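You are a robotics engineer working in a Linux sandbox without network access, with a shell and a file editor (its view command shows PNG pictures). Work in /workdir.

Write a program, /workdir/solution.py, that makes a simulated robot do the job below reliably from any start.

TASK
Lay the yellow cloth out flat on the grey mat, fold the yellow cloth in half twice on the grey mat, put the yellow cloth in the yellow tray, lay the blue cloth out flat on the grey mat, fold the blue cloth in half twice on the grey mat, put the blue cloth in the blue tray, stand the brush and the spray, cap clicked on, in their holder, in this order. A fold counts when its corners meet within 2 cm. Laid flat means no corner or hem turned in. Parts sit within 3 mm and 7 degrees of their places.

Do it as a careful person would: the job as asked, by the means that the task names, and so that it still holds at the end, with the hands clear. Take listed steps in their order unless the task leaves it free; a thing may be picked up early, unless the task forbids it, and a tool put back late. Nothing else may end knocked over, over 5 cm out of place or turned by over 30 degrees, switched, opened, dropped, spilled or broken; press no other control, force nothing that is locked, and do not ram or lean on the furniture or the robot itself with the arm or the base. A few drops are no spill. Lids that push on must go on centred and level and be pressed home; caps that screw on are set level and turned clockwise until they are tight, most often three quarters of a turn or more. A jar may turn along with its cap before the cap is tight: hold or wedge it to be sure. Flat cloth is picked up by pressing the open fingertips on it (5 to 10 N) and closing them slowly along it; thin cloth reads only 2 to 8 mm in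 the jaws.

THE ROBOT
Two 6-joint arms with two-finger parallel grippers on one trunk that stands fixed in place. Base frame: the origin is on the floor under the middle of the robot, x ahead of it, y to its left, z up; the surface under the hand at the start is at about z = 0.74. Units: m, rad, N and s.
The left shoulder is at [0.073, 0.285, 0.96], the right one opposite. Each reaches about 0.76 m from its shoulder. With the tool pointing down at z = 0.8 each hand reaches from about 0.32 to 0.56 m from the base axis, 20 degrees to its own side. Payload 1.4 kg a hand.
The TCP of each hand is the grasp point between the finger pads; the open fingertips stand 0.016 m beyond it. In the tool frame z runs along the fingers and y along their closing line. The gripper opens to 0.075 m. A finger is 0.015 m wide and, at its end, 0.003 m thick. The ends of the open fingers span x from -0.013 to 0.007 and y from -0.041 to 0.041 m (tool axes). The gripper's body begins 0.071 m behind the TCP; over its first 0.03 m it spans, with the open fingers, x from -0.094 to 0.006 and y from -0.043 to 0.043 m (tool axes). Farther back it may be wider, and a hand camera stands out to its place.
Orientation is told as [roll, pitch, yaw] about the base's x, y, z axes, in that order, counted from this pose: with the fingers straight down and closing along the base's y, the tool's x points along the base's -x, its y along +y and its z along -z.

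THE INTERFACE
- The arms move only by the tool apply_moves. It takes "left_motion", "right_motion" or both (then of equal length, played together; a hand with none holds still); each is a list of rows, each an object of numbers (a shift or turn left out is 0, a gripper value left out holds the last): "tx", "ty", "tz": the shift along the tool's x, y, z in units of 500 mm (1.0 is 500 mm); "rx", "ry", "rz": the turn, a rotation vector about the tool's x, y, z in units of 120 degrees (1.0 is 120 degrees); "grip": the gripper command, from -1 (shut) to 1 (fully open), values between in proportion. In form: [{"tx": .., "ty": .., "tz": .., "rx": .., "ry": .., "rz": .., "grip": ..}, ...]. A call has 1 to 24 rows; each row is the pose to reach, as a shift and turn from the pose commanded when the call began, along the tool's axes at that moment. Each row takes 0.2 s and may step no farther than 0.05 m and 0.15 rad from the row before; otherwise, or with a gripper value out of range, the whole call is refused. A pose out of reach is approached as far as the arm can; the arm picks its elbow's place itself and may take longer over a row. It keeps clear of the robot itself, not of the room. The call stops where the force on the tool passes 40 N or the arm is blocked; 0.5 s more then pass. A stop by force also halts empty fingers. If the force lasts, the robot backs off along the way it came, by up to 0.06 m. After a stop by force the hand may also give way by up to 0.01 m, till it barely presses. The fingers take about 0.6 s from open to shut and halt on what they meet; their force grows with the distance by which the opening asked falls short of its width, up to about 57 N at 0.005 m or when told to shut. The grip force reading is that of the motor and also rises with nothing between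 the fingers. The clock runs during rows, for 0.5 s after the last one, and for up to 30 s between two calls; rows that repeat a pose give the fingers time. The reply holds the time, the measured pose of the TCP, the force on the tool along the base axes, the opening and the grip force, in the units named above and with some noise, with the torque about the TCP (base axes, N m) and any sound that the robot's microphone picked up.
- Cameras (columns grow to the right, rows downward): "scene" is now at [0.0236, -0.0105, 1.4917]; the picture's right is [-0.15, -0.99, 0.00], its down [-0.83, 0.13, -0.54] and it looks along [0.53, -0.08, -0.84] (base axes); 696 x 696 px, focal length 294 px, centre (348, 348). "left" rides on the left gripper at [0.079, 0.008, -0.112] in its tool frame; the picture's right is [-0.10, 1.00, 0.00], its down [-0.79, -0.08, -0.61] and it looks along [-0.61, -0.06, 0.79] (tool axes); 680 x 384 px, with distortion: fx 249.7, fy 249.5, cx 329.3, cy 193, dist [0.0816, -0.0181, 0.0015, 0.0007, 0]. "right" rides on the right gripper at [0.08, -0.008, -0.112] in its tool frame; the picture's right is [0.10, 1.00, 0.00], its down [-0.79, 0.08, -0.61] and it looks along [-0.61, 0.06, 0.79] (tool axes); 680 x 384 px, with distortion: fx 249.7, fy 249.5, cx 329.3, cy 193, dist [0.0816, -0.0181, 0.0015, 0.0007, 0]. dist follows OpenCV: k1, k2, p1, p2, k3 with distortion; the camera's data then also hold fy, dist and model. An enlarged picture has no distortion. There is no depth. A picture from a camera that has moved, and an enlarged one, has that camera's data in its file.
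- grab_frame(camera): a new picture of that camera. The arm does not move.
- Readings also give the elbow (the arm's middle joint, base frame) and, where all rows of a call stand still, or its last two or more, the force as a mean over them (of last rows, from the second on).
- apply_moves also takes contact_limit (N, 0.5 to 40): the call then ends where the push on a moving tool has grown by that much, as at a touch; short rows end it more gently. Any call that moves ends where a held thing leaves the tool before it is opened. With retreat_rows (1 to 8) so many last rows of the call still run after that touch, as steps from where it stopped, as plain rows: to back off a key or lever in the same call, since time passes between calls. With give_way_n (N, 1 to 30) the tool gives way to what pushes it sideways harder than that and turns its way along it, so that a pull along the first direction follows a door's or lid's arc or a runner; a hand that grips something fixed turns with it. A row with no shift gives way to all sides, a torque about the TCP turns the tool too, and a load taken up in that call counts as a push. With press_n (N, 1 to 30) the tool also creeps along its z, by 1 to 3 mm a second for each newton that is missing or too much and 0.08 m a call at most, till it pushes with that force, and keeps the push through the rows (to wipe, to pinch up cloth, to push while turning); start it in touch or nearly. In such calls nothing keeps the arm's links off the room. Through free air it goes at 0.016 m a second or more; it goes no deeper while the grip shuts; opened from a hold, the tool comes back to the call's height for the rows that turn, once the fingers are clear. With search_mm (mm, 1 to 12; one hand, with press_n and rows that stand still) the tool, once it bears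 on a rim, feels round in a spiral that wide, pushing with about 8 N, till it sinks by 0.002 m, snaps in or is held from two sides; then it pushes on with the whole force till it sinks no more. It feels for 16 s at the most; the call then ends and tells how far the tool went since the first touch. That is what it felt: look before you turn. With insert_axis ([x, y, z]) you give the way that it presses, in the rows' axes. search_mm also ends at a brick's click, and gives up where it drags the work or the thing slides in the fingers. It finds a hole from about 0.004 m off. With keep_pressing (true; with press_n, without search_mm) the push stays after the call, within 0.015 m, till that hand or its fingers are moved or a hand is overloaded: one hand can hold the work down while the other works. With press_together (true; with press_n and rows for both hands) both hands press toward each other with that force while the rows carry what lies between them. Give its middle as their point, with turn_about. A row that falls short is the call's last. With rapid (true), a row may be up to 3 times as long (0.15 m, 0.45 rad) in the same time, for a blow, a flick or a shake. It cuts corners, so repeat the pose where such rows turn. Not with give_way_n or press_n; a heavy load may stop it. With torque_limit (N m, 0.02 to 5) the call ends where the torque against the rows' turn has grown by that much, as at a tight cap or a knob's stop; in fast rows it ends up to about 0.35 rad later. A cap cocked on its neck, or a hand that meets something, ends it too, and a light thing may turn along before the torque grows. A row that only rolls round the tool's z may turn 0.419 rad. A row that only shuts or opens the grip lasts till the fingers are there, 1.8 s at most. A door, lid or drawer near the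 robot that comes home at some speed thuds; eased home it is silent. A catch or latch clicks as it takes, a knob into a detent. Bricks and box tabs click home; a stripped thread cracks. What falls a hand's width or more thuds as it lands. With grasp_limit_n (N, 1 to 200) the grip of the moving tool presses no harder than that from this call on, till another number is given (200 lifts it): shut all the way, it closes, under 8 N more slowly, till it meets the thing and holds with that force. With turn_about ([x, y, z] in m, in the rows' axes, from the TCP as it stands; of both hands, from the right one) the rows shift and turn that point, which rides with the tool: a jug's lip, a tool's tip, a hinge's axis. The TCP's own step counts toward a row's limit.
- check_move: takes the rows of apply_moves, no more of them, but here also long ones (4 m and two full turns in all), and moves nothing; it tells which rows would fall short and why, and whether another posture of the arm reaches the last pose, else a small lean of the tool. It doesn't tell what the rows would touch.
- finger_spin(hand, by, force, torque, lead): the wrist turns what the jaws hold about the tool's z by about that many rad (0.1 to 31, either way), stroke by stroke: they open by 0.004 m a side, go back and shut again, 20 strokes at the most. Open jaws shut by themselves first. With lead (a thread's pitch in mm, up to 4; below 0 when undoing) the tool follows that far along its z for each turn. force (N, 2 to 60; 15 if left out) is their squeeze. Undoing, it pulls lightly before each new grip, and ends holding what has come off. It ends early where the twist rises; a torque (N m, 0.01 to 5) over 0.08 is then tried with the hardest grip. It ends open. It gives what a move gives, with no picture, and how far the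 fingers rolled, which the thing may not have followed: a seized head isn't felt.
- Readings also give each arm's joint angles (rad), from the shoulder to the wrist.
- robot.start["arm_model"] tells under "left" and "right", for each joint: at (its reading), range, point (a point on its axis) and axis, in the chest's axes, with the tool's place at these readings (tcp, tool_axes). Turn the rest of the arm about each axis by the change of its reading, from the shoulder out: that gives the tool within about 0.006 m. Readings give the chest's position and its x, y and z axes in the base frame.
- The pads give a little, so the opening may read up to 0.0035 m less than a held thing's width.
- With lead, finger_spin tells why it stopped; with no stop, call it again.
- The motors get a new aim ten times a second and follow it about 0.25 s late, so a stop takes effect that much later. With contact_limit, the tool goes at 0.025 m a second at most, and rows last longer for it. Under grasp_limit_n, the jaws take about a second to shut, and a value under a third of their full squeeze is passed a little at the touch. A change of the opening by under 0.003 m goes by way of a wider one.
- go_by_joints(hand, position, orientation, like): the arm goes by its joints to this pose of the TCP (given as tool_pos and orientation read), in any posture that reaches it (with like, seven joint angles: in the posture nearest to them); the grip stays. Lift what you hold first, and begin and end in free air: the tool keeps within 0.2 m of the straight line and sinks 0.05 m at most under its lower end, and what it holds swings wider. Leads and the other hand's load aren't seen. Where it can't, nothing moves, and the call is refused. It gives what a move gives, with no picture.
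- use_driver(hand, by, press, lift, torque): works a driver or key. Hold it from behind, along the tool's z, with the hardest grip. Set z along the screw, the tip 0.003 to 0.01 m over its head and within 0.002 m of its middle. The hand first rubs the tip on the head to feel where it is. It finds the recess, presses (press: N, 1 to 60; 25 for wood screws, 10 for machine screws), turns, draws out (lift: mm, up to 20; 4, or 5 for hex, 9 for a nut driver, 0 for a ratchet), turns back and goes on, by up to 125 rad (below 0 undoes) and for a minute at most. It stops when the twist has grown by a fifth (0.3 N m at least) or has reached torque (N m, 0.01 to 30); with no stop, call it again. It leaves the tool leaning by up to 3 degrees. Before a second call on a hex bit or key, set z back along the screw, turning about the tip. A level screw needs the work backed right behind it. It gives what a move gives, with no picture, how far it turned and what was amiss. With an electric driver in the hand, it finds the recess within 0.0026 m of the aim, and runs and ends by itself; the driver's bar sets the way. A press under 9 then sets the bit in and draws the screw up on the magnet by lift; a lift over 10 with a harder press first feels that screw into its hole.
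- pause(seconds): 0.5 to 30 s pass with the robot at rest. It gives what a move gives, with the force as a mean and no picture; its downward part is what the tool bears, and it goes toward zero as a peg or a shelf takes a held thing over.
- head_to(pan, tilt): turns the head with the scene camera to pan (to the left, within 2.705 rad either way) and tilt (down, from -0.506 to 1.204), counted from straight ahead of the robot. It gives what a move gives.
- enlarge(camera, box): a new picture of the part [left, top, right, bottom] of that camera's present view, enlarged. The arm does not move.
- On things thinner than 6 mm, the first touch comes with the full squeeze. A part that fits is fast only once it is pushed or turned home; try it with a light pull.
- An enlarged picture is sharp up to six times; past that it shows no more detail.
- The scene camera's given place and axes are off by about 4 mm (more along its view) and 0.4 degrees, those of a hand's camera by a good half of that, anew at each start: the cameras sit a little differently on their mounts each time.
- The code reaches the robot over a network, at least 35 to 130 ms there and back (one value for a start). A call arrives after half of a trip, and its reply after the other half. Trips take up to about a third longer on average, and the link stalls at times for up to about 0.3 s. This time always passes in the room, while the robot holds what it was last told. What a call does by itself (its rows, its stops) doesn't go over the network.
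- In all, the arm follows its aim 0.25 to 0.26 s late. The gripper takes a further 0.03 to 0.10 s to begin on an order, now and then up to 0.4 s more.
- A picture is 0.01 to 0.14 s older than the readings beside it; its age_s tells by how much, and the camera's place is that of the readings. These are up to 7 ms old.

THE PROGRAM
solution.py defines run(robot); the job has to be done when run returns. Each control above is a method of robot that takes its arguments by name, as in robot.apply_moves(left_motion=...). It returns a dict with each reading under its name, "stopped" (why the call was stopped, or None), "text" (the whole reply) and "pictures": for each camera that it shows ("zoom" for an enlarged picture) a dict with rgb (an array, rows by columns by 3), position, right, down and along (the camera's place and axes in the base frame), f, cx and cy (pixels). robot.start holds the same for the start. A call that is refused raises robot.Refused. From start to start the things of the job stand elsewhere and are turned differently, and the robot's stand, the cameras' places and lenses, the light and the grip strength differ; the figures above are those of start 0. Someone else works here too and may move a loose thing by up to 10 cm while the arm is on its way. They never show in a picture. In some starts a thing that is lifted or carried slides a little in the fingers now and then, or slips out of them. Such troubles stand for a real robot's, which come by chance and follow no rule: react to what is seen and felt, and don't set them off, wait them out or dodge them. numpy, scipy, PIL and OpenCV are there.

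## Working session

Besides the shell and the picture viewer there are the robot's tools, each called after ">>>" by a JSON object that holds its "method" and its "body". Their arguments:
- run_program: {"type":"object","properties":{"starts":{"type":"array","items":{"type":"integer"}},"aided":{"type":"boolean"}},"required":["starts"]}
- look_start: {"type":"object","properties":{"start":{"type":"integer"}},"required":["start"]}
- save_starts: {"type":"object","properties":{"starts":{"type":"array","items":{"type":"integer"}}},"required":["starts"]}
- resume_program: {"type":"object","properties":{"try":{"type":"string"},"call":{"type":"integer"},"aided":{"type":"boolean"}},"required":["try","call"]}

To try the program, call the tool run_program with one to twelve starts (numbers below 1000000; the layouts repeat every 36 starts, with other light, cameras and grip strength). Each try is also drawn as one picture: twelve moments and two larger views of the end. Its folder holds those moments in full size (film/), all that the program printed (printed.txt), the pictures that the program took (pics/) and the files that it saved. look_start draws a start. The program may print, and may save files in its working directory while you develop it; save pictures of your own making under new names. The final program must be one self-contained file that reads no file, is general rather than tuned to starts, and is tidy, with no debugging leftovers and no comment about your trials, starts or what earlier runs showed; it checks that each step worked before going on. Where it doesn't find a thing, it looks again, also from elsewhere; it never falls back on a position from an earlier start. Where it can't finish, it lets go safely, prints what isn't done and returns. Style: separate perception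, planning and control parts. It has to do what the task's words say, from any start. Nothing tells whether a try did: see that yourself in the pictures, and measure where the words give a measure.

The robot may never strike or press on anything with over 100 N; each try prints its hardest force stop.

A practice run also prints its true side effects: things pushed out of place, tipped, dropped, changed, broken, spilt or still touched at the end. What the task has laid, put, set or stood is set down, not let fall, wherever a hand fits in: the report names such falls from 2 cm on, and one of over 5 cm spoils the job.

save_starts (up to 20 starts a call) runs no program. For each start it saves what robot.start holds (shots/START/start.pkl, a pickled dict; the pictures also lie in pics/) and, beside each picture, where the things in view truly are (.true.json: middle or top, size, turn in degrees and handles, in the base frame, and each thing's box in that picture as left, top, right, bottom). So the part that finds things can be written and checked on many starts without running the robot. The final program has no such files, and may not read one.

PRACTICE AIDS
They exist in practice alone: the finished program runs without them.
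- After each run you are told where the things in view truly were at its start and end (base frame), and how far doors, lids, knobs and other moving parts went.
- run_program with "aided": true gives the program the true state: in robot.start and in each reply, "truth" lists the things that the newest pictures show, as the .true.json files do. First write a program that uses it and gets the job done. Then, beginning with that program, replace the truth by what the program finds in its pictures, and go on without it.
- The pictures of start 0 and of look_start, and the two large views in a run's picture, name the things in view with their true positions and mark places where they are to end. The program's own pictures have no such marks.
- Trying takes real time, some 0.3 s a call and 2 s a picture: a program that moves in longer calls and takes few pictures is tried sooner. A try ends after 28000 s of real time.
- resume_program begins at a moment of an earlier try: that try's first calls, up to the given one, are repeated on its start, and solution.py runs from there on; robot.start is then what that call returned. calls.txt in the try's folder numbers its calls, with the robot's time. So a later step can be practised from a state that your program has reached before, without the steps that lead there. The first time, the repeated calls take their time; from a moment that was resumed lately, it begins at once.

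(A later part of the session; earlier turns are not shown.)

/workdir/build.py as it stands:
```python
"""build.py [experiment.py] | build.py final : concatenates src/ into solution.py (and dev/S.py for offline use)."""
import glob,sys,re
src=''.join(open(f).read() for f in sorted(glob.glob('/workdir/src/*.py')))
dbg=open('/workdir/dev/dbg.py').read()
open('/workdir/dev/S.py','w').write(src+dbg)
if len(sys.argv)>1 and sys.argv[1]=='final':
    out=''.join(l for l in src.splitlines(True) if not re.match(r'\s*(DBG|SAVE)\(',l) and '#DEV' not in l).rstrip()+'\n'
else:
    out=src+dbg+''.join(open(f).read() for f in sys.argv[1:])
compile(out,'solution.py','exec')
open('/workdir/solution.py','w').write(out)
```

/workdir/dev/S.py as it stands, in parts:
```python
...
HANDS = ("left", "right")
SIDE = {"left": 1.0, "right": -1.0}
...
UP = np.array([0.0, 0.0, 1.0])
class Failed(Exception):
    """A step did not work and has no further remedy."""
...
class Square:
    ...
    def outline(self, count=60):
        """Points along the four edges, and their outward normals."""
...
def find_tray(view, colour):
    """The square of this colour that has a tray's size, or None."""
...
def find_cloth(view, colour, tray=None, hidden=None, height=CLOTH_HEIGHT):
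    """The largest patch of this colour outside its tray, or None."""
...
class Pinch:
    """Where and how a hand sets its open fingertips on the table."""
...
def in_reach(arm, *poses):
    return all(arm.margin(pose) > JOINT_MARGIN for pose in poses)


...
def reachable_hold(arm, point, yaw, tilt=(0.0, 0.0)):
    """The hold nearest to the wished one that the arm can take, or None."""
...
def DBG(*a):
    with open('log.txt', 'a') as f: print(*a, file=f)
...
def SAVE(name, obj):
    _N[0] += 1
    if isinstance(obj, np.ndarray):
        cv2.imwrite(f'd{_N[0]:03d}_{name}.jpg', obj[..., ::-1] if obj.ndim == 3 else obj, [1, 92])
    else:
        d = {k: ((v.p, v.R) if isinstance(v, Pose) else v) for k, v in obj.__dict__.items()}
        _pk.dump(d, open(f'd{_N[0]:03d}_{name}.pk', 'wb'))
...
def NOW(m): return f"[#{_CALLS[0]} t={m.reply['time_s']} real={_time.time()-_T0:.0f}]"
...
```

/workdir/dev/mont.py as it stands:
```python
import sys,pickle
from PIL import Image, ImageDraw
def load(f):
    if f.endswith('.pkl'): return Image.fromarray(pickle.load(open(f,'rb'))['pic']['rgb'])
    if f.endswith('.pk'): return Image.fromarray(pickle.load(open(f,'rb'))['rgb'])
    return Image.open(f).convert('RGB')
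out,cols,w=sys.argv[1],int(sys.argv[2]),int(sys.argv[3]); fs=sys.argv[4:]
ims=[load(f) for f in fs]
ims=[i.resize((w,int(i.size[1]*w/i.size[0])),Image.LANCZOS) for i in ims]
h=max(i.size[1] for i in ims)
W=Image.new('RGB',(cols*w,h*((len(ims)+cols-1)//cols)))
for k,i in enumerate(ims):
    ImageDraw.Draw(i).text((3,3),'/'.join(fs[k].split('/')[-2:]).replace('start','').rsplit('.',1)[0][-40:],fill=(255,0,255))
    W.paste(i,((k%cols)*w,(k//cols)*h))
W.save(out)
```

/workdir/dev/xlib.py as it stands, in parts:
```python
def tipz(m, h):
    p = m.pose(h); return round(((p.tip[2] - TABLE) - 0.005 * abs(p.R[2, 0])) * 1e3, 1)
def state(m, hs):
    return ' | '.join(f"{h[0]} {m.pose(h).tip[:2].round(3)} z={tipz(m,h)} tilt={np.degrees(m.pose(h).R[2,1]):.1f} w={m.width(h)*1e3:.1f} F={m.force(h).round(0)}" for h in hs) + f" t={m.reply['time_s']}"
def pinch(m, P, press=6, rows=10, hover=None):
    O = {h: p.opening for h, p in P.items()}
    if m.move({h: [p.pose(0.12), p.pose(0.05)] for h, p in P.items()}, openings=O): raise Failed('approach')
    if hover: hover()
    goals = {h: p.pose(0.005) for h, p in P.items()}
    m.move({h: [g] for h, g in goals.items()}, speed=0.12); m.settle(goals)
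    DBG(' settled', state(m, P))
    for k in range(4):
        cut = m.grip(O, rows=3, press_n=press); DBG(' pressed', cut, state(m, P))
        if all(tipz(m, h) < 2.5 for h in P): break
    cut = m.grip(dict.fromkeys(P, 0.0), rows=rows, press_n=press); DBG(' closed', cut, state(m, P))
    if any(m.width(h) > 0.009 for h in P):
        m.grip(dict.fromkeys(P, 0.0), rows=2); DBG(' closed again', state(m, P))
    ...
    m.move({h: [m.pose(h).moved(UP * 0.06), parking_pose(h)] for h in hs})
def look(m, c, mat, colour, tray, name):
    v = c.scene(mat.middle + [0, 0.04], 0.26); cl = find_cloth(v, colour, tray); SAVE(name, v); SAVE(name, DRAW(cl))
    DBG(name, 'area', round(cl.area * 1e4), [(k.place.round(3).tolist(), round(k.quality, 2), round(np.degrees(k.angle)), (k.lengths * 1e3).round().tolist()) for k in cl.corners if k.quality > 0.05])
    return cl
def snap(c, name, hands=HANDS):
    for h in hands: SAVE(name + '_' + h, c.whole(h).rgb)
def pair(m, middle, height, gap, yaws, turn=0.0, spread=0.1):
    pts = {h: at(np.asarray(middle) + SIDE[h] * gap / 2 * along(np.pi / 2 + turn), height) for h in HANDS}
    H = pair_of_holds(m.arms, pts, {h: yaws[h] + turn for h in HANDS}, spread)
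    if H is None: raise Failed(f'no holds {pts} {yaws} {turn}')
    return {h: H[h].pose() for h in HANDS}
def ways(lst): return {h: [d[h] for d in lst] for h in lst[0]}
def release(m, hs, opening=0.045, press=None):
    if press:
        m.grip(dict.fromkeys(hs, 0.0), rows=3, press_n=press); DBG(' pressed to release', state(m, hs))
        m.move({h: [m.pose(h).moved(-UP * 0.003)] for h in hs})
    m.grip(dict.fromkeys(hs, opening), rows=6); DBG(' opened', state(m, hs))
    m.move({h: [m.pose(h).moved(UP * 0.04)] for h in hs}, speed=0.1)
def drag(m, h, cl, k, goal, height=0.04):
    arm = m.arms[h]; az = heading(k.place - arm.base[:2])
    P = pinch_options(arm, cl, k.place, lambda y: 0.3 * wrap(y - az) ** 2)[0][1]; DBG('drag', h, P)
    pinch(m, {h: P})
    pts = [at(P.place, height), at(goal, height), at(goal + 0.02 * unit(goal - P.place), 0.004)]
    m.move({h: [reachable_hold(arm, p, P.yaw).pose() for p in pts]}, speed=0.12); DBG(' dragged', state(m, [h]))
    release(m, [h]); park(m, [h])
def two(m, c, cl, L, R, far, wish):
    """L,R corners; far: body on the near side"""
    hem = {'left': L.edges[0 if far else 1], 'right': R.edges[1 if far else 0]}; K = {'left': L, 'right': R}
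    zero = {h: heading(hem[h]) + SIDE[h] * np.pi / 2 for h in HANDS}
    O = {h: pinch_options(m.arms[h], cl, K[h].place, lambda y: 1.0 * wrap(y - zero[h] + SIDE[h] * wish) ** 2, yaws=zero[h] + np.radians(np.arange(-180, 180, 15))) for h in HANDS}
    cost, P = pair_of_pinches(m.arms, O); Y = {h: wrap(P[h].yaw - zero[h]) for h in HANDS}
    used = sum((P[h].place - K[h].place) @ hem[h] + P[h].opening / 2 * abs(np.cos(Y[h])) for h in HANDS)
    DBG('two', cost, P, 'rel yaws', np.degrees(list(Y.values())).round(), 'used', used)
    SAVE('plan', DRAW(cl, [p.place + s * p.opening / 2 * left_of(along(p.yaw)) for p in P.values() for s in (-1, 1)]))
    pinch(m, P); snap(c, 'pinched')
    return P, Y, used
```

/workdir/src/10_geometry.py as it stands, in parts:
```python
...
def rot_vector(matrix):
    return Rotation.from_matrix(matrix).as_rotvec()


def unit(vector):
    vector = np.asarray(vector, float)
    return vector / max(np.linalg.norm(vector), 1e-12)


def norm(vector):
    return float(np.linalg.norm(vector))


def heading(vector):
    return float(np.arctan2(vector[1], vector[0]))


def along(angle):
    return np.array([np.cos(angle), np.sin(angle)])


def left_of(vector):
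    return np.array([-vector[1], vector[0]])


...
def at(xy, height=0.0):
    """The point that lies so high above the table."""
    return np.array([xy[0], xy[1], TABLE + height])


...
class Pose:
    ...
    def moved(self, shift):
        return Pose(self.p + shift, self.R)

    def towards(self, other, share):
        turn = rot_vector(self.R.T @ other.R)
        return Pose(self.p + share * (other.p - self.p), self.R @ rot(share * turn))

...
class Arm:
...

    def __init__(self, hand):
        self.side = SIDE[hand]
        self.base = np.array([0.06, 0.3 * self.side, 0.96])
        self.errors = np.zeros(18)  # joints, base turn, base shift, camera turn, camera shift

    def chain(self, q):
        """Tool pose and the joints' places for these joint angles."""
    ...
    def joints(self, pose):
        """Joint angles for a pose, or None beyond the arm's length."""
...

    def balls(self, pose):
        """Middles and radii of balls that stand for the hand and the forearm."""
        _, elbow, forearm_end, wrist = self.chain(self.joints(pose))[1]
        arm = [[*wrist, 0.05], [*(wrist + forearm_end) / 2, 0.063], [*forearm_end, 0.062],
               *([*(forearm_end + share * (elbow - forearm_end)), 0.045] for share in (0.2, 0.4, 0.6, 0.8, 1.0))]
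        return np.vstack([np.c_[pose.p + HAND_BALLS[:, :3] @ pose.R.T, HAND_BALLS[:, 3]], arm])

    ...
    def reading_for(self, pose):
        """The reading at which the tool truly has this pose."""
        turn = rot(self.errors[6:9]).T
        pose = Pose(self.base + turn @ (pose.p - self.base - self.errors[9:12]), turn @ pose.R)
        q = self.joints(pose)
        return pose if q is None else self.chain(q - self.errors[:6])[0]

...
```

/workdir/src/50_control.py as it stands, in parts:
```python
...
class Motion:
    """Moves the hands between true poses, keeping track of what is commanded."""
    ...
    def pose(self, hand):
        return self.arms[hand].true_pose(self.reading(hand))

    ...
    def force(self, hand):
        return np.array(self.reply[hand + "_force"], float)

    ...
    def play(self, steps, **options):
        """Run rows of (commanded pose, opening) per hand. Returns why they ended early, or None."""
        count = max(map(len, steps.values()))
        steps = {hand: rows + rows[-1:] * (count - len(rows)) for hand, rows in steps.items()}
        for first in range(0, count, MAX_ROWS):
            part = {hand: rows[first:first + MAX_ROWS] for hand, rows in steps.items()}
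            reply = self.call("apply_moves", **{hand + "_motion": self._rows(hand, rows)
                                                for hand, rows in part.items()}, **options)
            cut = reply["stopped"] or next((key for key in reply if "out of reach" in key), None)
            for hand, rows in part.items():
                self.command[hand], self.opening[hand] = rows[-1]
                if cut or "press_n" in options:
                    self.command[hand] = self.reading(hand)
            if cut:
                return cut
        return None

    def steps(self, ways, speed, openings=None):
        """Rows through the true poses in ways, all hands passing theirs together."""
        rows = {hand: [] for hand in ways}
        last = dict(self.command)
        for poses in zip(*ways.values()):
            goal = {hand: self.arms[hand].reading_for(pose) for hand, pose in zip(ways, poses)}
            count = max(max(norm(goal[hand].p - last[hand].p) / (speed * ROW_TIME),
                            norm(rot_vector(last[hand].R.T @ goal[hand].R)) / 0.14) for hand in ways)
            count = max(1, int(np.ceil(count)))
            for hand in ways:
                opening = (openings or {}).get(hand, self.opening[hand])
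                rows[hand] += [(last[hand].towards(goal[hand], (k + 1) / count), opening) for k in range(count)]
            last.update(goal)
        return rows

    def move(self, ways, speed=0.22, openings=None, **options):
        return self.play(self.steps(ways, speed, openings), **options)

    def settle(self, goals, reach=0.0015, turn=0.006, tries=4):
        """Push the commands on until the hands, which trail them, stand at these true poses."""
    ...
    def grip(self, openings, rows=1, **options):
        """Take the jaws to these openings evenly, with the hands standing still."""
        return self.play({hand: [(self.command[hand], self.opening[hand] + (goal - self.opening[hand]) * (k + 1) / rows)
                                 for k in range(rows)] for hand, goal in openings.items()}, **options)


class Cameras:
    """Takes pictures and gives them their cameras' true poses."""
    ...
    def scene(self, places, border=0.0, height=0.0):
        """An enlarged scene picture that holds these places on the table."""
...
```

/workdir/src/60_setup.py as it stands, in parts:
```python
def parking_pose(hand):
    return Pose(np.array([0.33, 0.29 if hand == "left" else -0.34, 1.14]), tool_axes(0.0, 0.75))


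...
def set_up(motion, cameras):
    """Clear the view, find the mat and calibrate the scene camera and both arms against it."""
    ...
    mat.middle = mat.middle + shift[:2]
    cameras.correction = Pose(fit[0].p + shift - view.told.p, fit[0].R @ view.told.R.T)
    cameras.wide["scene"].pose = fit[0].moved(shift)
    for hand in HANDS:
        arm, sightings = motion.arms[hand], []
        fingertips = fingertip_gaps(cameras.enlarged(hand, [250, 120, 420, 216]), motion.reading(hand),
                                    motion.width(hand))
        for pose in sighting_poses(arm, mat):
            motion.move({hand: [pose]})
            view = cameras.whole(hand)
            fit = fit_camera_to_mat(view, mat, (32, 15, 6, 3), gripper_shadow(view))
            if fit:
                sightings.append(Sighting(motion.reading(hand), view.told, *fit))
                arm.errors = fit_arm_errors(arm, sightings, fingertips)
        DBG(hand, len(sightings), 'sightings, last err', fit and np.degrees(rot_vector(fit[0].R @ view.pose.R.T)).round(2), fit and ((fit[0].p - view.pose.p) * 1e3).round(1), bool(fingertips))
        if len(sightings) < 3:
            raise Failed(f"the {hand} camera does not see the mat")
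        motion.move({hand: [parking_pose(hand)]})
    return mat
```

```bash
cd /workdir && python3 - <<'E'
s=open('src/10_geometry.py').read()
s=s.replace('''    def balls(self, pose):''','''    def give(self, pose, force):
        """How far the command must lead the tool for the soft joints to push with this force."""
        q = self.joints(pose)
        here = self.chain(q)[0]
        levers = np.array([self.chain(q + step)[0].p - here.p for step in 1e-5 * np.eye(6)]) / 1e-5
        ahead = self.chain(q + levers @ force / self.STIFFNESS)[0]
        return Pose(ahead.p - here.p, ahead.R @ here.R.T)

    def balls(self, pose):''')
s=s.replace('''    def __init__(self, hand):
        self.side''','''    STIFFNESS = np.array([70.0, 70.0, 70.0, 14.0, 12.0, 10.0])

    def __init__(self, hand):
        self.side''')
s=s.replace('''    def towards(self, other, share):''','''    def led(self, lead):
        """This pose shifted and turned by a lead that is given in the base's axes."""
        return Pose(self.p + lead.p, lead.R @ self.R)

    def towards(self, other, share):''')
open('src/10_geometry.py','w').write(s)
s=open('src/50_control.py').read()
s=s.replace('''    def steps(self, ways, speed, openings=None):''','''    def steps(self, ways, speed, openings=None, leads=None):''')
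s=s.replace('''            count = max(max(norm(goal''','''            goal = {hand: pose.led(leads[hand]) if leads else pose for hand, pose in goal.items()}
            count = max(max(norm(goal''')
s=s.replace('''    def move(self, ways, speed=0.22, openings=None, **options):
        return self.play(self.steps(ways, speed, openings), **options)
''','''    def move(self, ways, speed=0.22, openings=None, leads=None, **options):
        return self.play(self.steps(ways, speed, openings, leads), **options)

    def travel(self, ways, openings=None):
        """Go through these true poses in free air, turning the joints evenly."""
        rows = {hand: [] for hand in ways}
        last = {hand: self.arms[hand].joints(self.command[hand]) for hand in ways}
        if any(q is None for q in last.values()):
            return self.move(ways, openings=openings)
        for poses in zip(*ways.values()):
            goal = {hand: self.arms[hand].joints(self.arms[hand].reading_for(pose)) for hand, pose in zip(ways, poses)}
            for count in itertools.count(1):
                part = {hand: [self.arms[hand].chain(q)[0] for q in np.linspace(last[hand], goal[hand], count + 1)]
                        for hand in ways}
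                if all(norm(b.p - a.p) < 0.06 and norm(rot_vector(a.R.T @ b.R)) < 0.24
                       for way in part.values() for a, b in zip(way, way[1:])):
                    break
            for hand in ways:
                rows[hand] += [(pose, (openings or {}).get(hand, self.opening[hand])) for pose in part[hand][1:]]
            last = goal
        return self.play({hand: way + way[-1:] for hand, way in rows.items()}, rapid=True)

    def lead(self, hand):
        """How far the command is ahead of the reading."""
        command, reading = self.command[hand], self.reading(hand)
        return Pose(command.p - reading.p, command.R @ reading.R.T)

    def press(self, poses, force):
        """From just above, press down at these true poses. Returns the leads that keep the push."""
        leads = {hand: self.lead(hand).led(self.arms[hand].give(pose, -force * UP)) for hand, pose in poses.items()}
        self.move({hand: [pose] for hand, pose in poses.items()}, 0.05, leads=leads)
        return leads
''')
s=s.replace('''                if cut or "press_n" in options:''','''                if cut or "press_n" in options:''')
open('src/50_control.py','w').write(s)
s=open('src/60_setup.py').read()
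s=s.replace("motion.move({hand: [pose]})","motion.travel({hand: [pose]})").replace("motion.move({hand: [parking_pose(hand)]})","motion.travel({hand: [parking_pose(hand)]})")
open('src/60_setup.py','w').write(s)

s=open('dev/xlib.py').read()
a=s.index('def pinch(m'); b=s.index('def look(')
s=s[:a]+'''VAR = dict(close=0)
def land(m, poses, force):
    up = {h: p.moved(0.009 * UP) for h, p in poses.items()}
    m.move({h: [p.moved(-0.004 * UP)] for h, p in up.items()}, speed=0.12); m.settle(up, reach=0.003, turn=0.008, tries=2)
    L = m.press(poses, force); DBG(' landed', state(m, poses), 'miss', [((m.pose(h).tip - p.tip)[:2] * 1e3).round(1) for h, p in poses.items()])
    return L
def jaws(m, O, rows):
    cut = m.play({h: [(m.command[h].moved(0.0003 * UP * (k % 2 == rows % 2)), m.opening[h] + (o - m.opening[h]) * (k + 1) / rows) for k in range(rows)] for h, o in O.items()})
    return cut
def pinch(m, P, press=6, hover=None):
    O = {h: p.opening for h, p in P.items()}
    if m.travel({h: [p.pose(0.07)] for h, p in P.items()}, openings=O): raise Failed('approach')
    if hover: hover()
    land(m, {h: p.pose(0.001) for h, p in P.items()}, press)
    cut = jaws(m, dict.fromkeys(P, 0.0), 8) if VAR['close'] == 0 else m.grip(dict.fromkeys(P, 0.0), rows=VAR['close'])
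    DBG(' closed', VAR['close'], cut, state(m, P), [m.reply[h + '_gripper_force'] for h in P])
    if cut or any(m.reply[h + '_gripper_force'] < 35 for h in P):
        m.grip(dict.fromkeys(P, 0.0)); DBG(' closed again', state(m, P), [m.reply[h + '_gripper_force'] for h in P])
def park(m, hs=HANDS):
    m.travel({h: [parking_pose(h)] for h in hs})
'''+s[b:]
a=s.index('def release('); b=s.index('def drag(')
s=s[:a]+'''def release(m, hs, opening=0.045, press=None):
    if press:
        m.press({h: m.pose(h).moved(-UP * (tipz(m, h) * 1e-3 - 0.001)) for h in hs}, press); DBG(' pressed to release', state(m, hs))
    m.grip(dict.fromkeys(hs, opening), rows=2); DBG(' opened', state(m, hs))
    m.move({h: [m.pose(h).moved(UP * 0.06)] for h in hs}, speed=0.12)
def four(cl):
    best = None
    for q in itertools.combinations(sorted(cl.corners, key=lambda k: k.index), 4):
        p = np.array([k.place for k in q])
        e = np.r_[np.linalg.norm(p - np.roll(p, 1, 0), axis=1) - 0.25, np.linalg.norm(p - np.roll(p, 2, 0), axis=1)[:2] - 0.3536]
        if best is None or norm(e) < best[0]: best = (norm(e), q)
    return best
def slide(m, cl, q, mat, target, force=5):
    """drag by the far corners to a square whose middle is target"""
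    k = max(range(4), key=lambda k: q[k].place[0] + q[(k + 1) % 4].place[0]); K = {'right': q[k], 'left': q[(k + 1) % 4]}
    start = {h: c.place + 0.018 * unit(cl.middle - c.place) for h, c in K.items()}
    d = start['left'] - start['right']; mid = (start['left'] + start['right']) / 2; turn = heading(d) - np.pi / 2; gap = 0.25 - 0.025 + 0.006
    end = target + [0.112, 0]; Y = {'left': -0.5, 'right': 0.5}; DBG('slide', start, turn, mid, end)
    first = pair(m, mid, 0.001, norm(d), Y, turn)
    m.travel({h: [p.moved(0.06 * UP)] for h, p in first.items()}, openings=dict.fromkeys(HANDS, 0.0))
    L = land(m, first, force)
    pre = end - [0.02, 0]
    path = [pair(m, mid + s * (pre - mid), 0.001, norm(d) + s * (gap - norm(d)), Y, turn * (1 - s)) for s in (0.33, 0.67, 1)] + [pair(m, end, 0.001, gap, Y)]
    m.move(ways(path), speed=0.08, leads=L); DBG(' slid', state(m, HANDS))
    m.move({h: [m.pose(h).moved(UP * 0.06)] for h in HANDS}, speed=0.12); park(m)
'''+s[b:]
s=s.replace("release(m, [h]); park(m, [h])","release(m, [h], press=5); park(m, [h])").replace("at(goal + 0.02 * unit(goal - P.place), 0.004)","at(goal + 0.02 * unit(goal - P.place), 0.002)")
s=s.replace("    pinch(m, P); snap(c, 'pinched')","    pinch(m, P)")
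open('dev/xlib.py','w').write(s)
E
cat > dev/e4.py <<'E'
def run(robot):
    try: go(robot)
    except Exception as e:
        import traceback; DBG(traceback.format_exc())
def go(robot):
    m=Motion(robot); c=Cameras(m); mat=set_up(m,c); DBG(mat,NOW(m))
    var=int(round(robot.start['pictures']['scene']['f']*100))%3; VAR['close']=(0,1,3)[var]; DBG('var',var)
    v=c.scene(mat.place([[-0.24,0.08],[0.25,0.47]])); tray=find_tray(v,'yellow'); cl=find_cloth(v,'yellow',tray)
    A,B=sorted(sorted(cl.corners,key=lambda k:-k.quality)[:2],key=lambda k:k.place[0])
    goal=mat.place([-0.06,-0.08]); drag(m,'left',cl,A,goal)
    cl=look(m,c,mat,'yellow',tray,'dragged')
    A=min(cl.corners,key=lambda k:norm(k.place-goal-0.05*unit(goal-A.place)))
    B=min([k for k in cl.corners if k.quality>0.3 and k is not A],key=lambda k:(k.index-A.index)%len(cl.outline))
    f=four(cl); DBG('four',f and f[0]); T=mat.middle+[-0.025,0]
    if not f or f[0]>0.08:
        P,Y,used=two(m,c,cl,B,A,True,1.3)
        d=P['left'].place-P['right'].place; mid=(P['left'].place+P['right'].place)/2; turn=heading(d)-np.pi/2
        x0=mat.middle[0]-0.18; y0=mat.middle[1]; gap=0.252-used; g0=min(norm(d),gap)
        path=[{h:P[h].pose(0.04) for h in HANDS}]+[pair(m,mid+s*(np.array([x0,y0])-mid),0.05+0.23*min(1,1.5*s),g0+s*(gap-g0),Y,turn*(1-s)) for s in (0.33,0.67,1)]
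        m.move(ways(path),speed=0.18); DBG('hang',state(m,HANDS))
        path=[pair(m,[x0+dx,y0],z,gap,Y) for dx,z in ((0,0.24),(0.04,0.19),(0.13,0.10),(0.21,0.02),(0.24,0.002))]
        m.move(ways(path),speed=0.12); DBG('laid',state(m,HANDS))
        release(m,HANDS,press=5); park(m); cl=look(m,c,mat,'yellow',tray,'laid'); f=four(cl); DBG('four',f and f[0])
    for k in range(2):
        slide(m,cl,f[1],mat,T+[0.015*k-0.01,0]); cl=look(m,c,mat,'yellow',tray,'slid'); f=four(cl); DBG('four',f and f[0])
        if f[0]<0.012: break
    # fold 1 by the mid-line
    q=[k.place for k in f[1]]; mids=[(q[k]+q[(k+1)%4])/2 for k in range(4)]
    L,R=max(mids,key=lambda p:p[1]),min(mids,key=lambda p:p[1]); e=unit(L-R); turn=heading(e)-np.pi/2; fw=-left_of(e); mid=(L+R)/2
    P={}
    for h,p in (('left',L),('right',R)):
        place=p-SIDE[h]*e*0.012; yaw=turn-SIDE[h]*np.pi/2
        P[h]=next(x for x in (Pinch(place,yaw,l) for l in np.arange(0.2,0.7,0.05)) if in_reach(m.arms[h],x.pose(),x.pose(0.05)))
    pinch(m,P); gap=norm(P['left'].place-P['right'].place)+0.003; Y={'left':-np.pi/2,'right':np.pi/2}
    m.move(ways([{h:P[h].pose(0.03) for h in HANDS},pair(m,mid,0.135,gap,Y,turn,0.2)]),speed=0.12); DBG('up',state(m,HANDS)); snap(c,'up',['left'])
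    path=[pair(m,mid+fw*dx,z,gap,Y,turn,0.2) for dx,z in ((0.04,0.135),(0.04,0.10),(0.0,0.06),(-0.05,0.015),(-0.075,0.002))]
    m.move(ways(path),speed=0.10); DBG('down',state(m,HANDS)); snap(c,'down',['left'])
    release(m,HANDS,0.02); park(m); cl=look(m,c,mat,'yellow',tray,'fold1')
    # fold 2 by one hand
    (cx,cy),(w,l),a=cv2.minAreaRect(cl.outline.astype(np.float32)); e=along(np.radians(a if w>l else a+90)); e*=np.sign(e[1]); mid=np.array([cx,cy]); h='left'
    def one(place,yaw): return next(x for x in (Pinch(place,yaw,l) for l in np.arange(0.0,0.7,0.05)) if in_reach(m.arms[h],x.pose(),x.pose(0.05)))
    def hold(p,z,tilt=0): return reachable_hold(m.arms[h],at(p,z),yaw,-tilt*e).pose()
    yaw=heading(e)-np.pi/2; pinch(m,{h:one(mid,yaw)})
    m.move({h:[hold(mid,0.03),hold(mid,0.14)]},speed=0.12); DBG('up',state(m,[h])); snap(c,'up2',['left','right']); SAVE('up2',c.scene(mid,0.12,0.15).rgb)
    m.move({h:[hold(mid+e*dy,z,t) for dy,z,t in ((-0.04,0.14,0),(-0.04,0.10,0),(0,0.06,0.1),(0.05,0.02,0.3),(0.075,0.006,0.5))]},speed=0.1); snap(c,'down2',['left'])
    release(m,[h],0.025); park(m,[h]); cl=look(m,c,mat,'yellow',tray,'fold2')
E
python3 build.py dev/xlib.py dev/e4.py
```

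```text
(no output)
```

>>> {"method": "run_program", "body": {"starts": [14,32,6,0,7,12]}}

```text
start 14: the program ran to its end; ended at 65 s after 49 calls; force stops 0; side effects: none; picture: runs/015_start14/film.png
truly, at the start (base frame, m): yellow cloth middle [0.393, 0.193, 0.755]; grey mat top [0.483, -0.04, 0.74], turned -90.0 degrees; yellow tray top [0.623, 0.232, 0.744], turned -90.0 degrees; blue cloth middle [0.402, -0.343, 0.759]; blue tray top [0.623, -0.312, 0.744], turned -90.0 degrees; screen spray middle [0.317, -0.538, 0.786], turned 133.0 degrees; dust brush middle [0.368, -0.482, 0.787], turned 178.0 degrees; spray cap middle [0.322, -0.45, 0.754], turned 148.0 degrees; parcel box right front ear middle [0.347, -0.751, 0.741], turned to -0.0 degrees (shut 90.0, open 0.0); parcel box inner wall middle [0.468, -0.698, 0.741], turned to -0.0 degrees (shut 90.0, open 0.0); mended phone middle [0.518, -0.615, 0.748], turned -174.0 degrees; parcel box wall top middle [0.468, -0.725, 0.741], turned to -0.0 degrees (shut 90.0, open 0.0); parcel box right side middle [0.347, -0.843, 0.741], turned to 0.0 degrees (shut 90.0, open 0.0); parcel box front wall middle [0.468, -0.753, 0.741], turned to -0.0 degrees (shut 90.0, open 0.0)
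truly, at the end (base frame, m): yellow cloth middle [0.401, 0.006, 0.744]; grey mat top [0.483, -0.04, 0.74], turned -90.0 degrees; yellow tray top [0.623, 0.232, 0.744], turned -90.0 degrees; blue cloth middle [0.402, -0.343, 0.759]; blue tray top [0.623, -0.312, 0.744], turned -90.0 degrees; screen spray middle [0.317, -0.538, 0.786], turned 133.0 degrees; dust brush middle [0.368, -0.482, 0.787], turned 178.0 degrees; spray cap middle [0.322, -0.45, 0.754], turned 148.0 degrees
truly, parts that move: parcel box right front ear turns from 90 (shut) to 0 (open) degrees: -0 at the start, -0 to -0 on the way, -0 at the end; parcel box inner wall turns from 90 (shut) to 0 (open) degrees: -0 at the start, -0 to -0 on the way, -0 at the end; parcel box wall top turns from 90 (shut) to 0 (open) degrees: -0 at the start, -0 to -0 on the way, -0 at the end; parcel box right side turns from 90 (shut) to 0 (open) degrees: 0 at the start, 0 to 0 on the way, 0 at the end; parcel box front wall turns from 90 (shut) to 0 (open) degrees: -0 at the start, -0 to -0 on the way, -0 at the end

start 32: the program ran to its end; ended at 66 s after 50 calls; force stops 0; side effects: none; picture: runs/015_start32/film.png
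truly, at the start (base frame, m): yellow cloth middle [0.34, 0.223, 0.754]; grey mat top [0.433, 0.01, 0.74], turned -90.0 degrees; yellow tray top [0.573, 0.282, 0.744], turned -90.0 degrees; blue cloth middle [0.356, -0.299, 0.756]; blue tray top [0.573, -0.262, 0.744], turned -90.0 degrees; screen spray middle [0.278, -0.471, 0.786], turned -101.0 degrees; dust brush middle [0.353, -0.389, 0.787], turned -68.0 degrees; spray cap middle [0.279, -0.333, 0.754], turned -87.0 degrees; parcel box right front ear middle [0.297, -0.701, 0.741], turned to -0.0 degrees (shut 90.0, open 0.0); parcel box inner wall middle [0.418, -0.648, 0.741], turned to -0.0 degrees (shut 90.0, open 0.0); mended phone middle [0.468, -0.565, 0.748], turned -174.0 degrees; parcel box wall top middle [0.418, -0.675, 0.741], turned to -0.0 degrees (shut 90.0, open 0.0); parcel box front wall middle [0.418, -0.703, 0.741], turned to -0.0 degrees (shut 90.0, open 0.0); parcel box right side middle [0.297, -0.793, 0.741], turned to 0.0 degrees (shut 90.0, open 0.0); parcel box middle [0.418, -0.793, 0.741], turned -180.0 degrees; parcel box left front ear middle [0.539, -0.701, 0.741], turned to -0.0 degrees (shut 90.0, open 0.0)
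truly, at the end (base frame, m): yellow cloth middle [0.357, 0.03, 0.743]; grey mat top [0.433, 0.01, 0.74], turned -90.0 degrees; yellow tray top [0.573, 0.282, 0.744], turned -90.0 degrees; blue cloth middle [0.356, -0.299, 0.756]; blue tray top [0.573, -0.262, 0.744], turned -90.0 degrees; screen spray middle [0.278, -0.471, 0.786], turned -101.0 degrees; dust brush middle [0.353, -0.389, 0.787], turned -68.0 degrees; spray cap middle [0.279, -0.333, 0.754], turned -87.0 degrees; yellow tray middle [0.573, 0.282, 0.75], turned -90.0 degrees
truly, parts that move: parcel box right front ear turns from 90 (shut) to 0 (open) degrees: -0 at the start, -0 to -0 on the way, -0 at the end; parcel box inner wall turns from 90 (shut) to 0 (open) degrees: -0 at the start, -0 to -0 on the way, -0 at the end; parcel box wall top turns from 90 (shut) to 0 (open) degrees: -0 at the start, -0 to -0 on the way, -0 at the end; parcel box front wall turns from 90 (shut) to 0 (open) degrees: -0 at the start, -0 to -0 on the way, -0 at the end; parcel box right side turns from 90 (shut) to 0 (open) degrees: 0 at the start, 0 to 0 on the way, 0 at the end; parcel box left front ear turns from 90 (shut) to 0 (open) degrees: -0 at the start, -0 to -0 on the way, -0 at the end

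start 6: the program ran to its end; ended at 138 s after 96 calls; force stops 0; side effects: none; picture: runs/015_start6/film.png
truly, at the start (base frame, m): yellow cloth middle [0.398, 0.229, 0.755]; grey mat top [0.483, 0.01, 0.74], turned -90.0 degrees; blue cloth middle [0.39, -0.273, 0.752]; blue tray top [0.623, -0.262, 0.744], turned -90.0 degrees; screen spray middle [0.327, -0.4, 0.786], turned -65.0 degrees; dust brush middle [0.405, -0.441, 0.787], turned -131.0 degrees; spray cap middle [0.411, -0.517, 0.754], turned -166.0 degrees; parcel box right front ear middle [0.347, -0.701, 0.741], turned to -0.0 degrees (shut 90.0, open 0.0); parcel box inner wall middle [0.468, -0.648, 0.741], turned to -0.0 degrees (shut 90.0, open 0.0); parcel box wall top middle [0.468, -0.675, 0.741], turned to -0.0 degrees (shut 90.0, open 0.0); mended phone middle [0.518, -0.565, 0.748], turned -174.0 degrees; parcel box right side middle [0.347, -0.793, 0.741], turned to 0.0 degrees (shut 90.0, open 0.0); parcel box front wall middle [0.468, -0.703, 0.741], turned to -0.0 degrees (shut 90.0, open 0.0); parcel box middle [0.468, -0.793, 0.741], turned -180.0 degrees
truly, at the end (base frame, m): yellow cloth middle [0.439, 0.016, 0.755]; grey mat top [0.483, 0.01, 0.74], turned -90.0 degrees; yellow tray top [0.623, 0.282, 0.744], turned -90.0 degrees; blue cloth middle [0.39, -0.273, 0.752]; blue tray top [0.623, -0.262, 0.744], turned -90.0 degrees; screen spray middle [0.327, -0.4, 0.786], turned -65.0 degrees; dust brush middle [0.405, -0.441, 0.787], turned -131.0 degrees; spray cap middle [0.411, -0.517, 0.754], turned -166.0 degrees
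truly, parts that move: parcel box right front ear turns from 90 (shut) to 0 (open) degrees: -0 at the start, -0 to -0 on the way, -0 at the end; parcel box inner wall turns from 90 (shut) to 0 (open) degrees: -0 at the start, -0 to -0 on the way, -0 at the end; parcel box wall top turns from 90 (shut) to 0 (open) degrees: -0 at the start, -0 to -0 on the way, -0 at the end; parcel box right side turns from 90 (shut) to 0 (open) degrees: 0 at the start, 0 to 0 on the way, 0 at the end; parcel box front wall turns from 90 (shut) to 0 (open) degrees: -0 at the start, -0 to -0 on the way, -0 at the end

start 0: the program ran to its end; ended at 106 s after 70 calls; force stops 0; side effects: none; picture: runs/015_start0/film.png
truly, at the start (base frame, m): yellow cloth middle [0.34, 0.263, 0.753]; grey mat top [0.433, 0.01, 0.74], turned -90.0 degrees; yellow tray top [0.573, 0.282, 0.744], turned -90.0 degrees; blue cloth middle [0.4, -0.291, 0.752]; blue tray top [0.573, -0.262, 0.744], turned -90.0 degrees; screen spray middle [0.371, -0.538, 0.786], turned -27.0 degrees; dust brush middle [0.495, -0.501, 0.787], turned 123.0 degrees; spray cap middle [0.325, -0.314, 0.754], turned 64.0 degrees; parcel box right front ear middle [0.297, -0.701, 0.741], turned to -0.0 degrees (shut 90.0, open 0.0); parcel box inner wall middle [0.418, -0.648, 0.741], turned to -0.0 degrees (shut 90.0, open 0.0); mended phone middle [0.468, -0.565, 0.748], turned -174.0 degrees; parcel box wall top middle [0.418, -0.675, 0.741], turned to -0.0 degrees (shut 90.0, open 0.0); parcel box front wall middle [0.418, -0.703, 0.741], turned to -0.0 degrees (shut 90.0, open 0.0); parcel box right side middle [0.297, -0.793, 0.741], turned to 0.0 degrees (shut 90.0, open 0.0); parcel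 box middle [0.418, -0.793, 0.741], turned -180.0 degrees
truly, at the end (base frame, m): yellow cloth middle [0.412, -0.014, 0.743]; grey mat top [0.433, 0.01, 0.74], turned -90.0 degrees; yellow tray top [0.573, 0.282, 0.744], turned -90.0 degrees; blue cloth middle [0.4, -0.291, 0.752]; blue tray top [0.573, -0.262, 0.744], turned -90.0 degrees; screen spray middle [0.371, -0.538, 0.786], turned -27.0 degrees; dust brush middle [0.495, -0.501, 0.787], turned 123.0 degrees; spray cap middle [0.325, -0.314, 0.754], turned 64.0 degrees
truly, parts that move: parcel box right front ear turns from 90 (shut) to 0 (open) degrees: -0 at the start, -0 to -0 on the way, -0 at the end; parcel box inner wall turns from 90 (shut) to 0 (open) degrees: -0 at the start, -0 to -0 on the way, -0 at the end; parcel box wall top turns from 90 (shut) to 0 (open) degrees: -0 at the start, -0 to -0 on the way, -0 at the end; parcel box front wall turns from 90 (shut) to 0 (open) degrees: -0 at the start, -0 to -0 on the way, -0 at the end; parcel box right side turns from 90 (shut) to 0 (open) degrees: 0 at the start, 0 to 0 on the way, 0 at the end

start 7: the program ran to its end; ended at 70 s after 49 calls; force stops 0; side effects: none; picture: runs/015_start7/film.png
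truly, at the start (base frame, m): yellow cloth middle [0.4, 0.226, 0.753]; grey mat top [0.483, 0.01, 0.74], turned -90.0 degrees; yellow tray top [0.623, 0.282, 0.744], turned -90.0 degrees; blue cloth middle [0.42, -0.241, 0.754]; blue tray top [0.623, -0.262, 0.744], turned -90.0 degrees; screen spray middle [0.304, -0.49, 0.786], turned -147.0 degrees; dust brush middle [0.342, -0.387, 0.787], turned -176.0 degrees; spray cap middle [0.377, -0.452, 0.754], turned 79.0 degrees; blue tray middle [0.623, -0.262, 0.75], turned -90.0 degrees
truly, at the end (base frame, m): yellow cloth middle [0.41, 0.051, 0.743]; grey mat top [0.483, 0.01, 0.74], turned -90.0 degrees; yellow tray top [0.623, 0.282, 0.744], turned -90.0 degrees; blue cloth middle [0.42, -0.241, 0.754]; blue tray top [0.623, -0.262, 0.744], turned -90.0 degrees; screen spray middle [0.304, -0.49, 0.786], turned -147.0 degrees; dust brush middle [0.342, -0.387, 0.787], turned -176.0 degrees; spray cap middle [0.377, -0.452, 0.754], turned 79.0 degrees

start 12: the program ran to its end; ended at 138 s after 95 calls; force stops 0; side effects: none; picture: runs/015_start12/film.png
truly, at the start (base frame, m): yellow cloth middle [0.353, 0.289, 0.754]; grey mat top [0.433, 0.06, 0.74], turned -90.0 degrees; yellow tray top [0.573, 0.332, 0.744], turned -90.0 degrees; blue cloth middle [0.369, -0.241, 0.755]; blue tray top [0.573, -0.212, 0.744], turned -90.0 degrees; screen spray middle [0.317, -0.435, 0.786], turned 21.0 degrees; dust brush middle [0.304, -0.31, 0.787], turned 169.0 degrees; spray cap middle [0.384, -0.343, 0.754], turned -131.0 degrees; blue tray middle [0.573, -0.212, 0.75], turned -90.0 degrees
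truly, at the end (base frame, m): yellow cloth middle [0.422, 0.059, 0.753]; grey mat top [0.433, 0.06, 0.74], turned -90.0 degrees; yellow tray top [0.573, 0.332, 0.744], turned -90.0 degrees; blue cloth middle [0.369, -0.241, 0.755]; blue tray top [0.573, -0.212, 0.744], turned -90.0 degrees; screen spray middle [0.317, -0.435, 0.786], turned 21.0 degrees; dust brush middle [0.304, -0.31, 0.787], turned 169.0 degrees; spray cap middle [0.384, -0.343, 0.754], turned -131.0 degrees
```

```bash
cd /workdir && cut -c1-250 runs/015_start6/log.txt; for s in 14 32 0 7 12; do echo == $s; grep -E 'var|closed|!|Error|Failed|four|StopI' runs/015_start$s/log.txt | sed -E 's/F=\[[^]]*\]//g; s/\[ ?-?0\.[0-9 .-]*\]//g' | cut -c1-170; done
```

```text
left 7 sightings, last err [-0.08 -0.33  0.02] [-1.2 -0.4 -1.2] True
right 7 sightings, last err [ 0.19 -0.23 -0.05] [-0.2 -0.2 -1. ] True
Square(middle=array([0.4811, 0.0097]), yaw=0.0) [#36 t=41.2 real=83]
var 1
drag left Pinch(place=array([0.3249, 0.1492]), yaw=np.float64(-1.0471975511965974), lean=np.float64(0.10000000000000003), opening=0.04)
 landed l [0.32  0.152] z=-0.1 tilt=-0.4 w=40.2 F=[ 0. -0.  8.] t=47.0 miss [array([-4.7,  2.4])]
 closed 1 None l [0.321 0.153] z=-0.2 tilt=-0.2 w=1.3 F=[-1.  1.  7.] t=49.0 [57.1]
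 dragged l [ 0.431 -0.088] z=7.5 tilt=3.5 w=1.2 F=[-7.  8.  1.] t=52.6
 pressed to release l [ 0.43  -0.088] z=2.8 tilt=3.4 w=1.2 F=[-3.  5.  9.] t=54.0
 opened l [ 0.437 -0.085] z=1.9 tilt=4.5 w=44.9 F=[-2.  4.  7.] t=55.2
dragged area 558 [([0.391, 0.234], 0.95, 87, [74.0, 197.0]), ([0.266, 0.058], 0.3, 107, [137.0, 21.0]), ([0.452, -0.091], 0.15, 102, [29.0, 56.0]), ([0.573, 0.081], 0.87, 92, [131.0, 77.0])]
four 0.07434690655841902
slide {'right': array([ 0.4475, -0.0737]), 'left': array([0.5555, 0.0791])} -0.6151333840424683 [0.5015 0.0027] [0.5581 0.0097]
 landed l [0.553 0.08 ] z=0.3 tilt=1.4 w=0.0 F=[-4.  2.  6.] | r [ 0.443 -0.076] z=0.5 tilt=6.6 w=0.0 F=[-4. -3.  7.] t=67.4 miss [array([-2.7,  1.2]), array([-4. , -2.6])]
 slid l [0.547 0.108] z=0.3 tilt=-5.7 w=0.0 F=[ 5. -4.  7.] | r [ 0.546 -0.098] z=1.8 tilt=4.7 w=0.0 F=[10.  5.  6.] t=70.2
slid area 546 [([0.572, 0.103], 0.84, 97, [215.0, 65.0]), ([0.357, 0.162], 0.95, 87, [77.0, 199.0]), ([0.316, -0.052], 0.18, 110, [74.0, 24.0]), ([0.547, -0.111], 0.18, 103, [24.0, 20.0])]
four 0.08141341917944998
slide {'right': array([ 0.5358, -0.0976]), 'left': array([0.557 , 0.0923])} -0.11084108880064591 [ 0.5464 -0.0027] [0.5731 0.0097]
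 landed l [0.555 0.093] z=0.2 tilt=-2.8 w=0.0 F=[ 6. -2.  8.] | r [ 0.535 -0.098] z=1.5 tilt=5.1 w=0.0 F=[4. 2. 6.] t=82.0 miss [array([-1.9,  0.5]), array([-1.3, -0.8])]
 slid l [0.562 0.108] z=0.1 tilt=-5.3 w=0.0 F=[ 5. -5.  9.] | r [ 0.561 -0.097] z=1.2 tilt=5.0 w=0.0 F=[-13.  -3.   6.] t=83.6
slid area 561 [([0.581, 0.111], 0.84, 97, [218.0, 100.0]), ([0.352, 0.146], 0.95, 88, [77.0, 205.0]), ([0.335, -0.071], 0.12, 110, [50.0, 24.0]), ([0.57, -0.107], 0.14, 99, [23.0, 31.0])]
four 0.0718254989714644
 landed l [0.462 0.117] z=0.1 tilt=-0.8 w=39.8 F=[ 3. -1.  5.] | r [ 0.45  -0.079] z=0.8 tilt=0.5 w=39.9 F=[-3. -3.  8.] t=95.3 miss [array([-3.2,  0.2]), array([-3.9, -2.1])]
 closed 1 None l [0.462 0.117] z=-0.2 tilt=-0.8 w=2.4 F=[-2.  1.  6.] | r [ 0.453 -0.079] z=0.9 tilt=0.0 w=2.3 F=[0. 1. 7.] t=101.0 [10.1, 9.1]
 closed again l [0.462 0.117] z=-0.2 tilt=-0.8 w=2.4 F=[-2.  1.  6.] | r [ 0.453 -0.079] z=0.9 tilt=0.0 w=2.3 F=[ 0. -0.  7.] t=101.8 [9.8, 8.5]
up l [0.463 0.119] z=125.9 tilt=-0.9 w=2.2 F=[-3.  2. -2.] | r [ 0.451 -0.08 ] z=124.8 tilt=0.8 w=2.3 F=[ 0. -1. -2.] t=104.0
down l [0.396 0.123] z=1.3 tilt=0.5 w=2.2 F=[ 6. -3. -1.] | r [ 0.385 -0.073] z=2.6 tilt=-1.0 w=2.3 F=[5. 3. 1.] t=107.5
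 opened l [0.394 0.123] z=1.1 tilt=0.3 w=20.0 F=[ 2. -0.  0.] | r [ 0.382 -0.074] z=2.7 tilt=-0.5 w=20.0 F=[0. 0. 0.] t=113.7
fold1 area 310 [([0.512, 0.12], 0.65, 96, [169.0, 23.0]), ([0.394, 0.135], 0.22, 92, [91.0, 26.0]), ([0.376, -0.113], 0.07, 61, [9.0, 82.0]), ([0.494, -0.123], 0.49, 99, [29.0, 37.0])]
 landed l [0.441 0.009] z=0.1 tilt=0.3 w=40.1 F=[-6.  4.  8.] t=124.2 miss [array([-2.2,  2. ])]
 closed 1 None l [0.441 0.007] z=0.1 tilt=-0.0 w=1.3 F=[ 0. -1.  8.] t=126.0 [57.2]
up l [0.442 0.007] z=131.5 tilt=-4.5 w=1.3 F=[ 7. -7.  0.] t=128.2
 opened l [0.444 0.075] z=7.9 tilt=-29.0 w=25.3 F=[ 3. -2. -0.] t=133.6
fold2 area 174 [([0.358, 0.002], 0.05, 124, [17.0, 14.0]), ([0.372, -0.018], 0.13, 113, [11.0, 36.0]), ([0.452, -0.087], 0.15, 100, [92.0, 17.0]), ([0.536, -0.002], 0.09, 55, [9.0, 28.0])]
== 14
var 0
 closed 0 None l  z=0.2 tilt=-0.4 w=8.5  t=53.2 [26.3]
 closed again l  z=0.2 tilt=-0.4 w=8.5  t=54.0 [26.0]
four 0.06789950766143421
    slide(m,cl,f[1],mat,T+[0.015*k-0.01,0]); cl=look(m,c,mat,'yellow',tray,'slid'); f=four(cl); DBG('four',f and f[0])
TypeError: unsupported operand type(s) for -: 'NoneType' and 'float'
== 32
var 1
 closed 1 None l  z=1.0 tilt=0.2 w=2.2  t=53.9 [6.9]
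 closed again l  z=1.0 tilt=0.2 w=2.2  t=54.7 [6.8]
   ! 48 apply_moves left hand out of reach, approached as far as the arm can row 4 (row 4: the arm can't take that pose from this posture; short by 0.023 m and 0.035 rad)
four 0.06236402756792233
    slide(m,cl,f[1],mat,T+[0.015*k-0.01,0]); cl=look(m,c,mat,'yellow',tray,'slid'); f=four(cl); DBG('four',f and f[0])
TypeError: unsupported operand type(s) for -: 'NoneType' and 'float'
== 0
var 0
 closed 0 None l  z=0.1 tilt=-0.0 w=1.6  t=49.8 [56.8]
four 0.10330916287979607
 closed 0 None l  z=-0.1 tilt=-0.3 w=1.8  | r  z=0.4 tilt=1.2 w=1.9  t=76.9 [56.9, 56.9]
   ! 56 apply_moves None ['the left forearm leant on something, up to 5 N']
four 0.09666062791814581
four 0.07280039386110394
    slide(m,cl,f[1],mat,T+[0.015*k-0.01,0]); cl=look(m,c,mat,'yellow',tray,'slid'); f=four(cl); DBG('four',f and f[0])
TypeError: unsupported operand type(s) for -: 'NoneType' and 'float'
== 7
var 0
 closed 0 None l  z=1.5 tilt=0.1 w=1.7  t=59.5 [59.4]
four 0.059143487962678924
    slide(m,cl,f[1],mat,T+[0.015*k-0.01,0]); cl=look(m,c,mat,'yellow',tray,'slid'); f=four(cl); DBG('four',f and f[0])
TypeError: unsupported operand type(s) for -: 'NoneType' and 'float'
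== 12
var 2
 closed 3 None l  z=1.1 tilt=-0.4 w=3.8  t=53.6 [7.0]
 closed again l  z=1.1 tilt=-0.4 w=3.8  t=54.4 [7.0]
four 0.06906362674006879
four 0.06298018677209502
four 0.05079764078935703
 closed 3 None l  z=1.0 tilt=-2.6 w=0.2  | r  z=-0.4 tilt=0.3 w=1.7  t=101.6 [45.7, 59.2]
   ! 72 apply_moves stopped in row 4 (left hand): the held thing left the tool; the commanded pose is now the measured one []
 closed 3 None l  z=2.8 tilt=-0.5 w=1.6  t=122.2 [58.7]
```

```bash
cd /workdir/runs && python3 ../dev/mont.py /tmp/m.png 6 320 015_start6/*.jpg 015_start12/*{dragged,slid,fold1,fold2}.jpg 015_start0/*{dragged,laid,slid}.jpg 015_start{14,32,7}/*dragged.jpg; grep -A8 Traceback 015_start14/log.txt | tail -7; cut -c1-200 015_start32/log.txt | sed -n 5,12p
```

```text
    try: go(robot)
         ~~^^^^^^^
  File "solution.py", line 1069, in go
    slide(m,cl,f[1],mat,T+[0.015*k-0.01,0]); cl=look(m,c,mat,'yellow',tray,'slid'); f=four(cl); DBG('four',f and f[0])
    ~~~~~^^^^^^^^^^^^^^^^^^^^^^^^^^^^^^^^^^
  File "solution.py", line 1021, in slide
    m.travel({h: [p.moved(0.06 * UP)] for h, p in first.items()}, openings=dict.fromkeys(HANDS, 0.0))
drag left Pinch(place=array([0.3141, 0.1363]), yaw=np.float64(-0.523598775598299), lean=np.float64(0.10000000000000003), opening=0.04)
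 landed l [0.312 0.138] z=1.1 tilt=-0.0 w=40.1 F=[-3.  1.  7.] t=48.3 miss [array([-1.7,  1.5])]
 closed 1 None l [0.312 0.137] z=1.0 tilt=0.2 w=2.2 F=[-0.  1.  6.] t=53.9 [6.9]
 closed again l [0.312 0.137] z=1.0 tilt=0.2 w=2.2 F=[-0.  2.  7.] t=54.7 [6.8]
 dragged l [ 0.37  -0.084] z=-4.2 tilt=-1.4 w=2.2 F=[-1.  1.  1.] t=58.2
 pressed to release l [ 0.377 -0.091] z=-1.9 tilt=-1.9 w=2.2 F=[ 2. -2.  3.] t=59.2
 opened l [ 0.377 -0.097] z=3.5 tilt=-3.1 w=45.1 F=[ 5. -8.  5.] t=60.6
   ! 48 apply_moves left hand out of reach, approached as far as the arm can row 4 (row 4: the arm can't take that pose from this posture; short by 0.023 m and 0.035 rad) []
```

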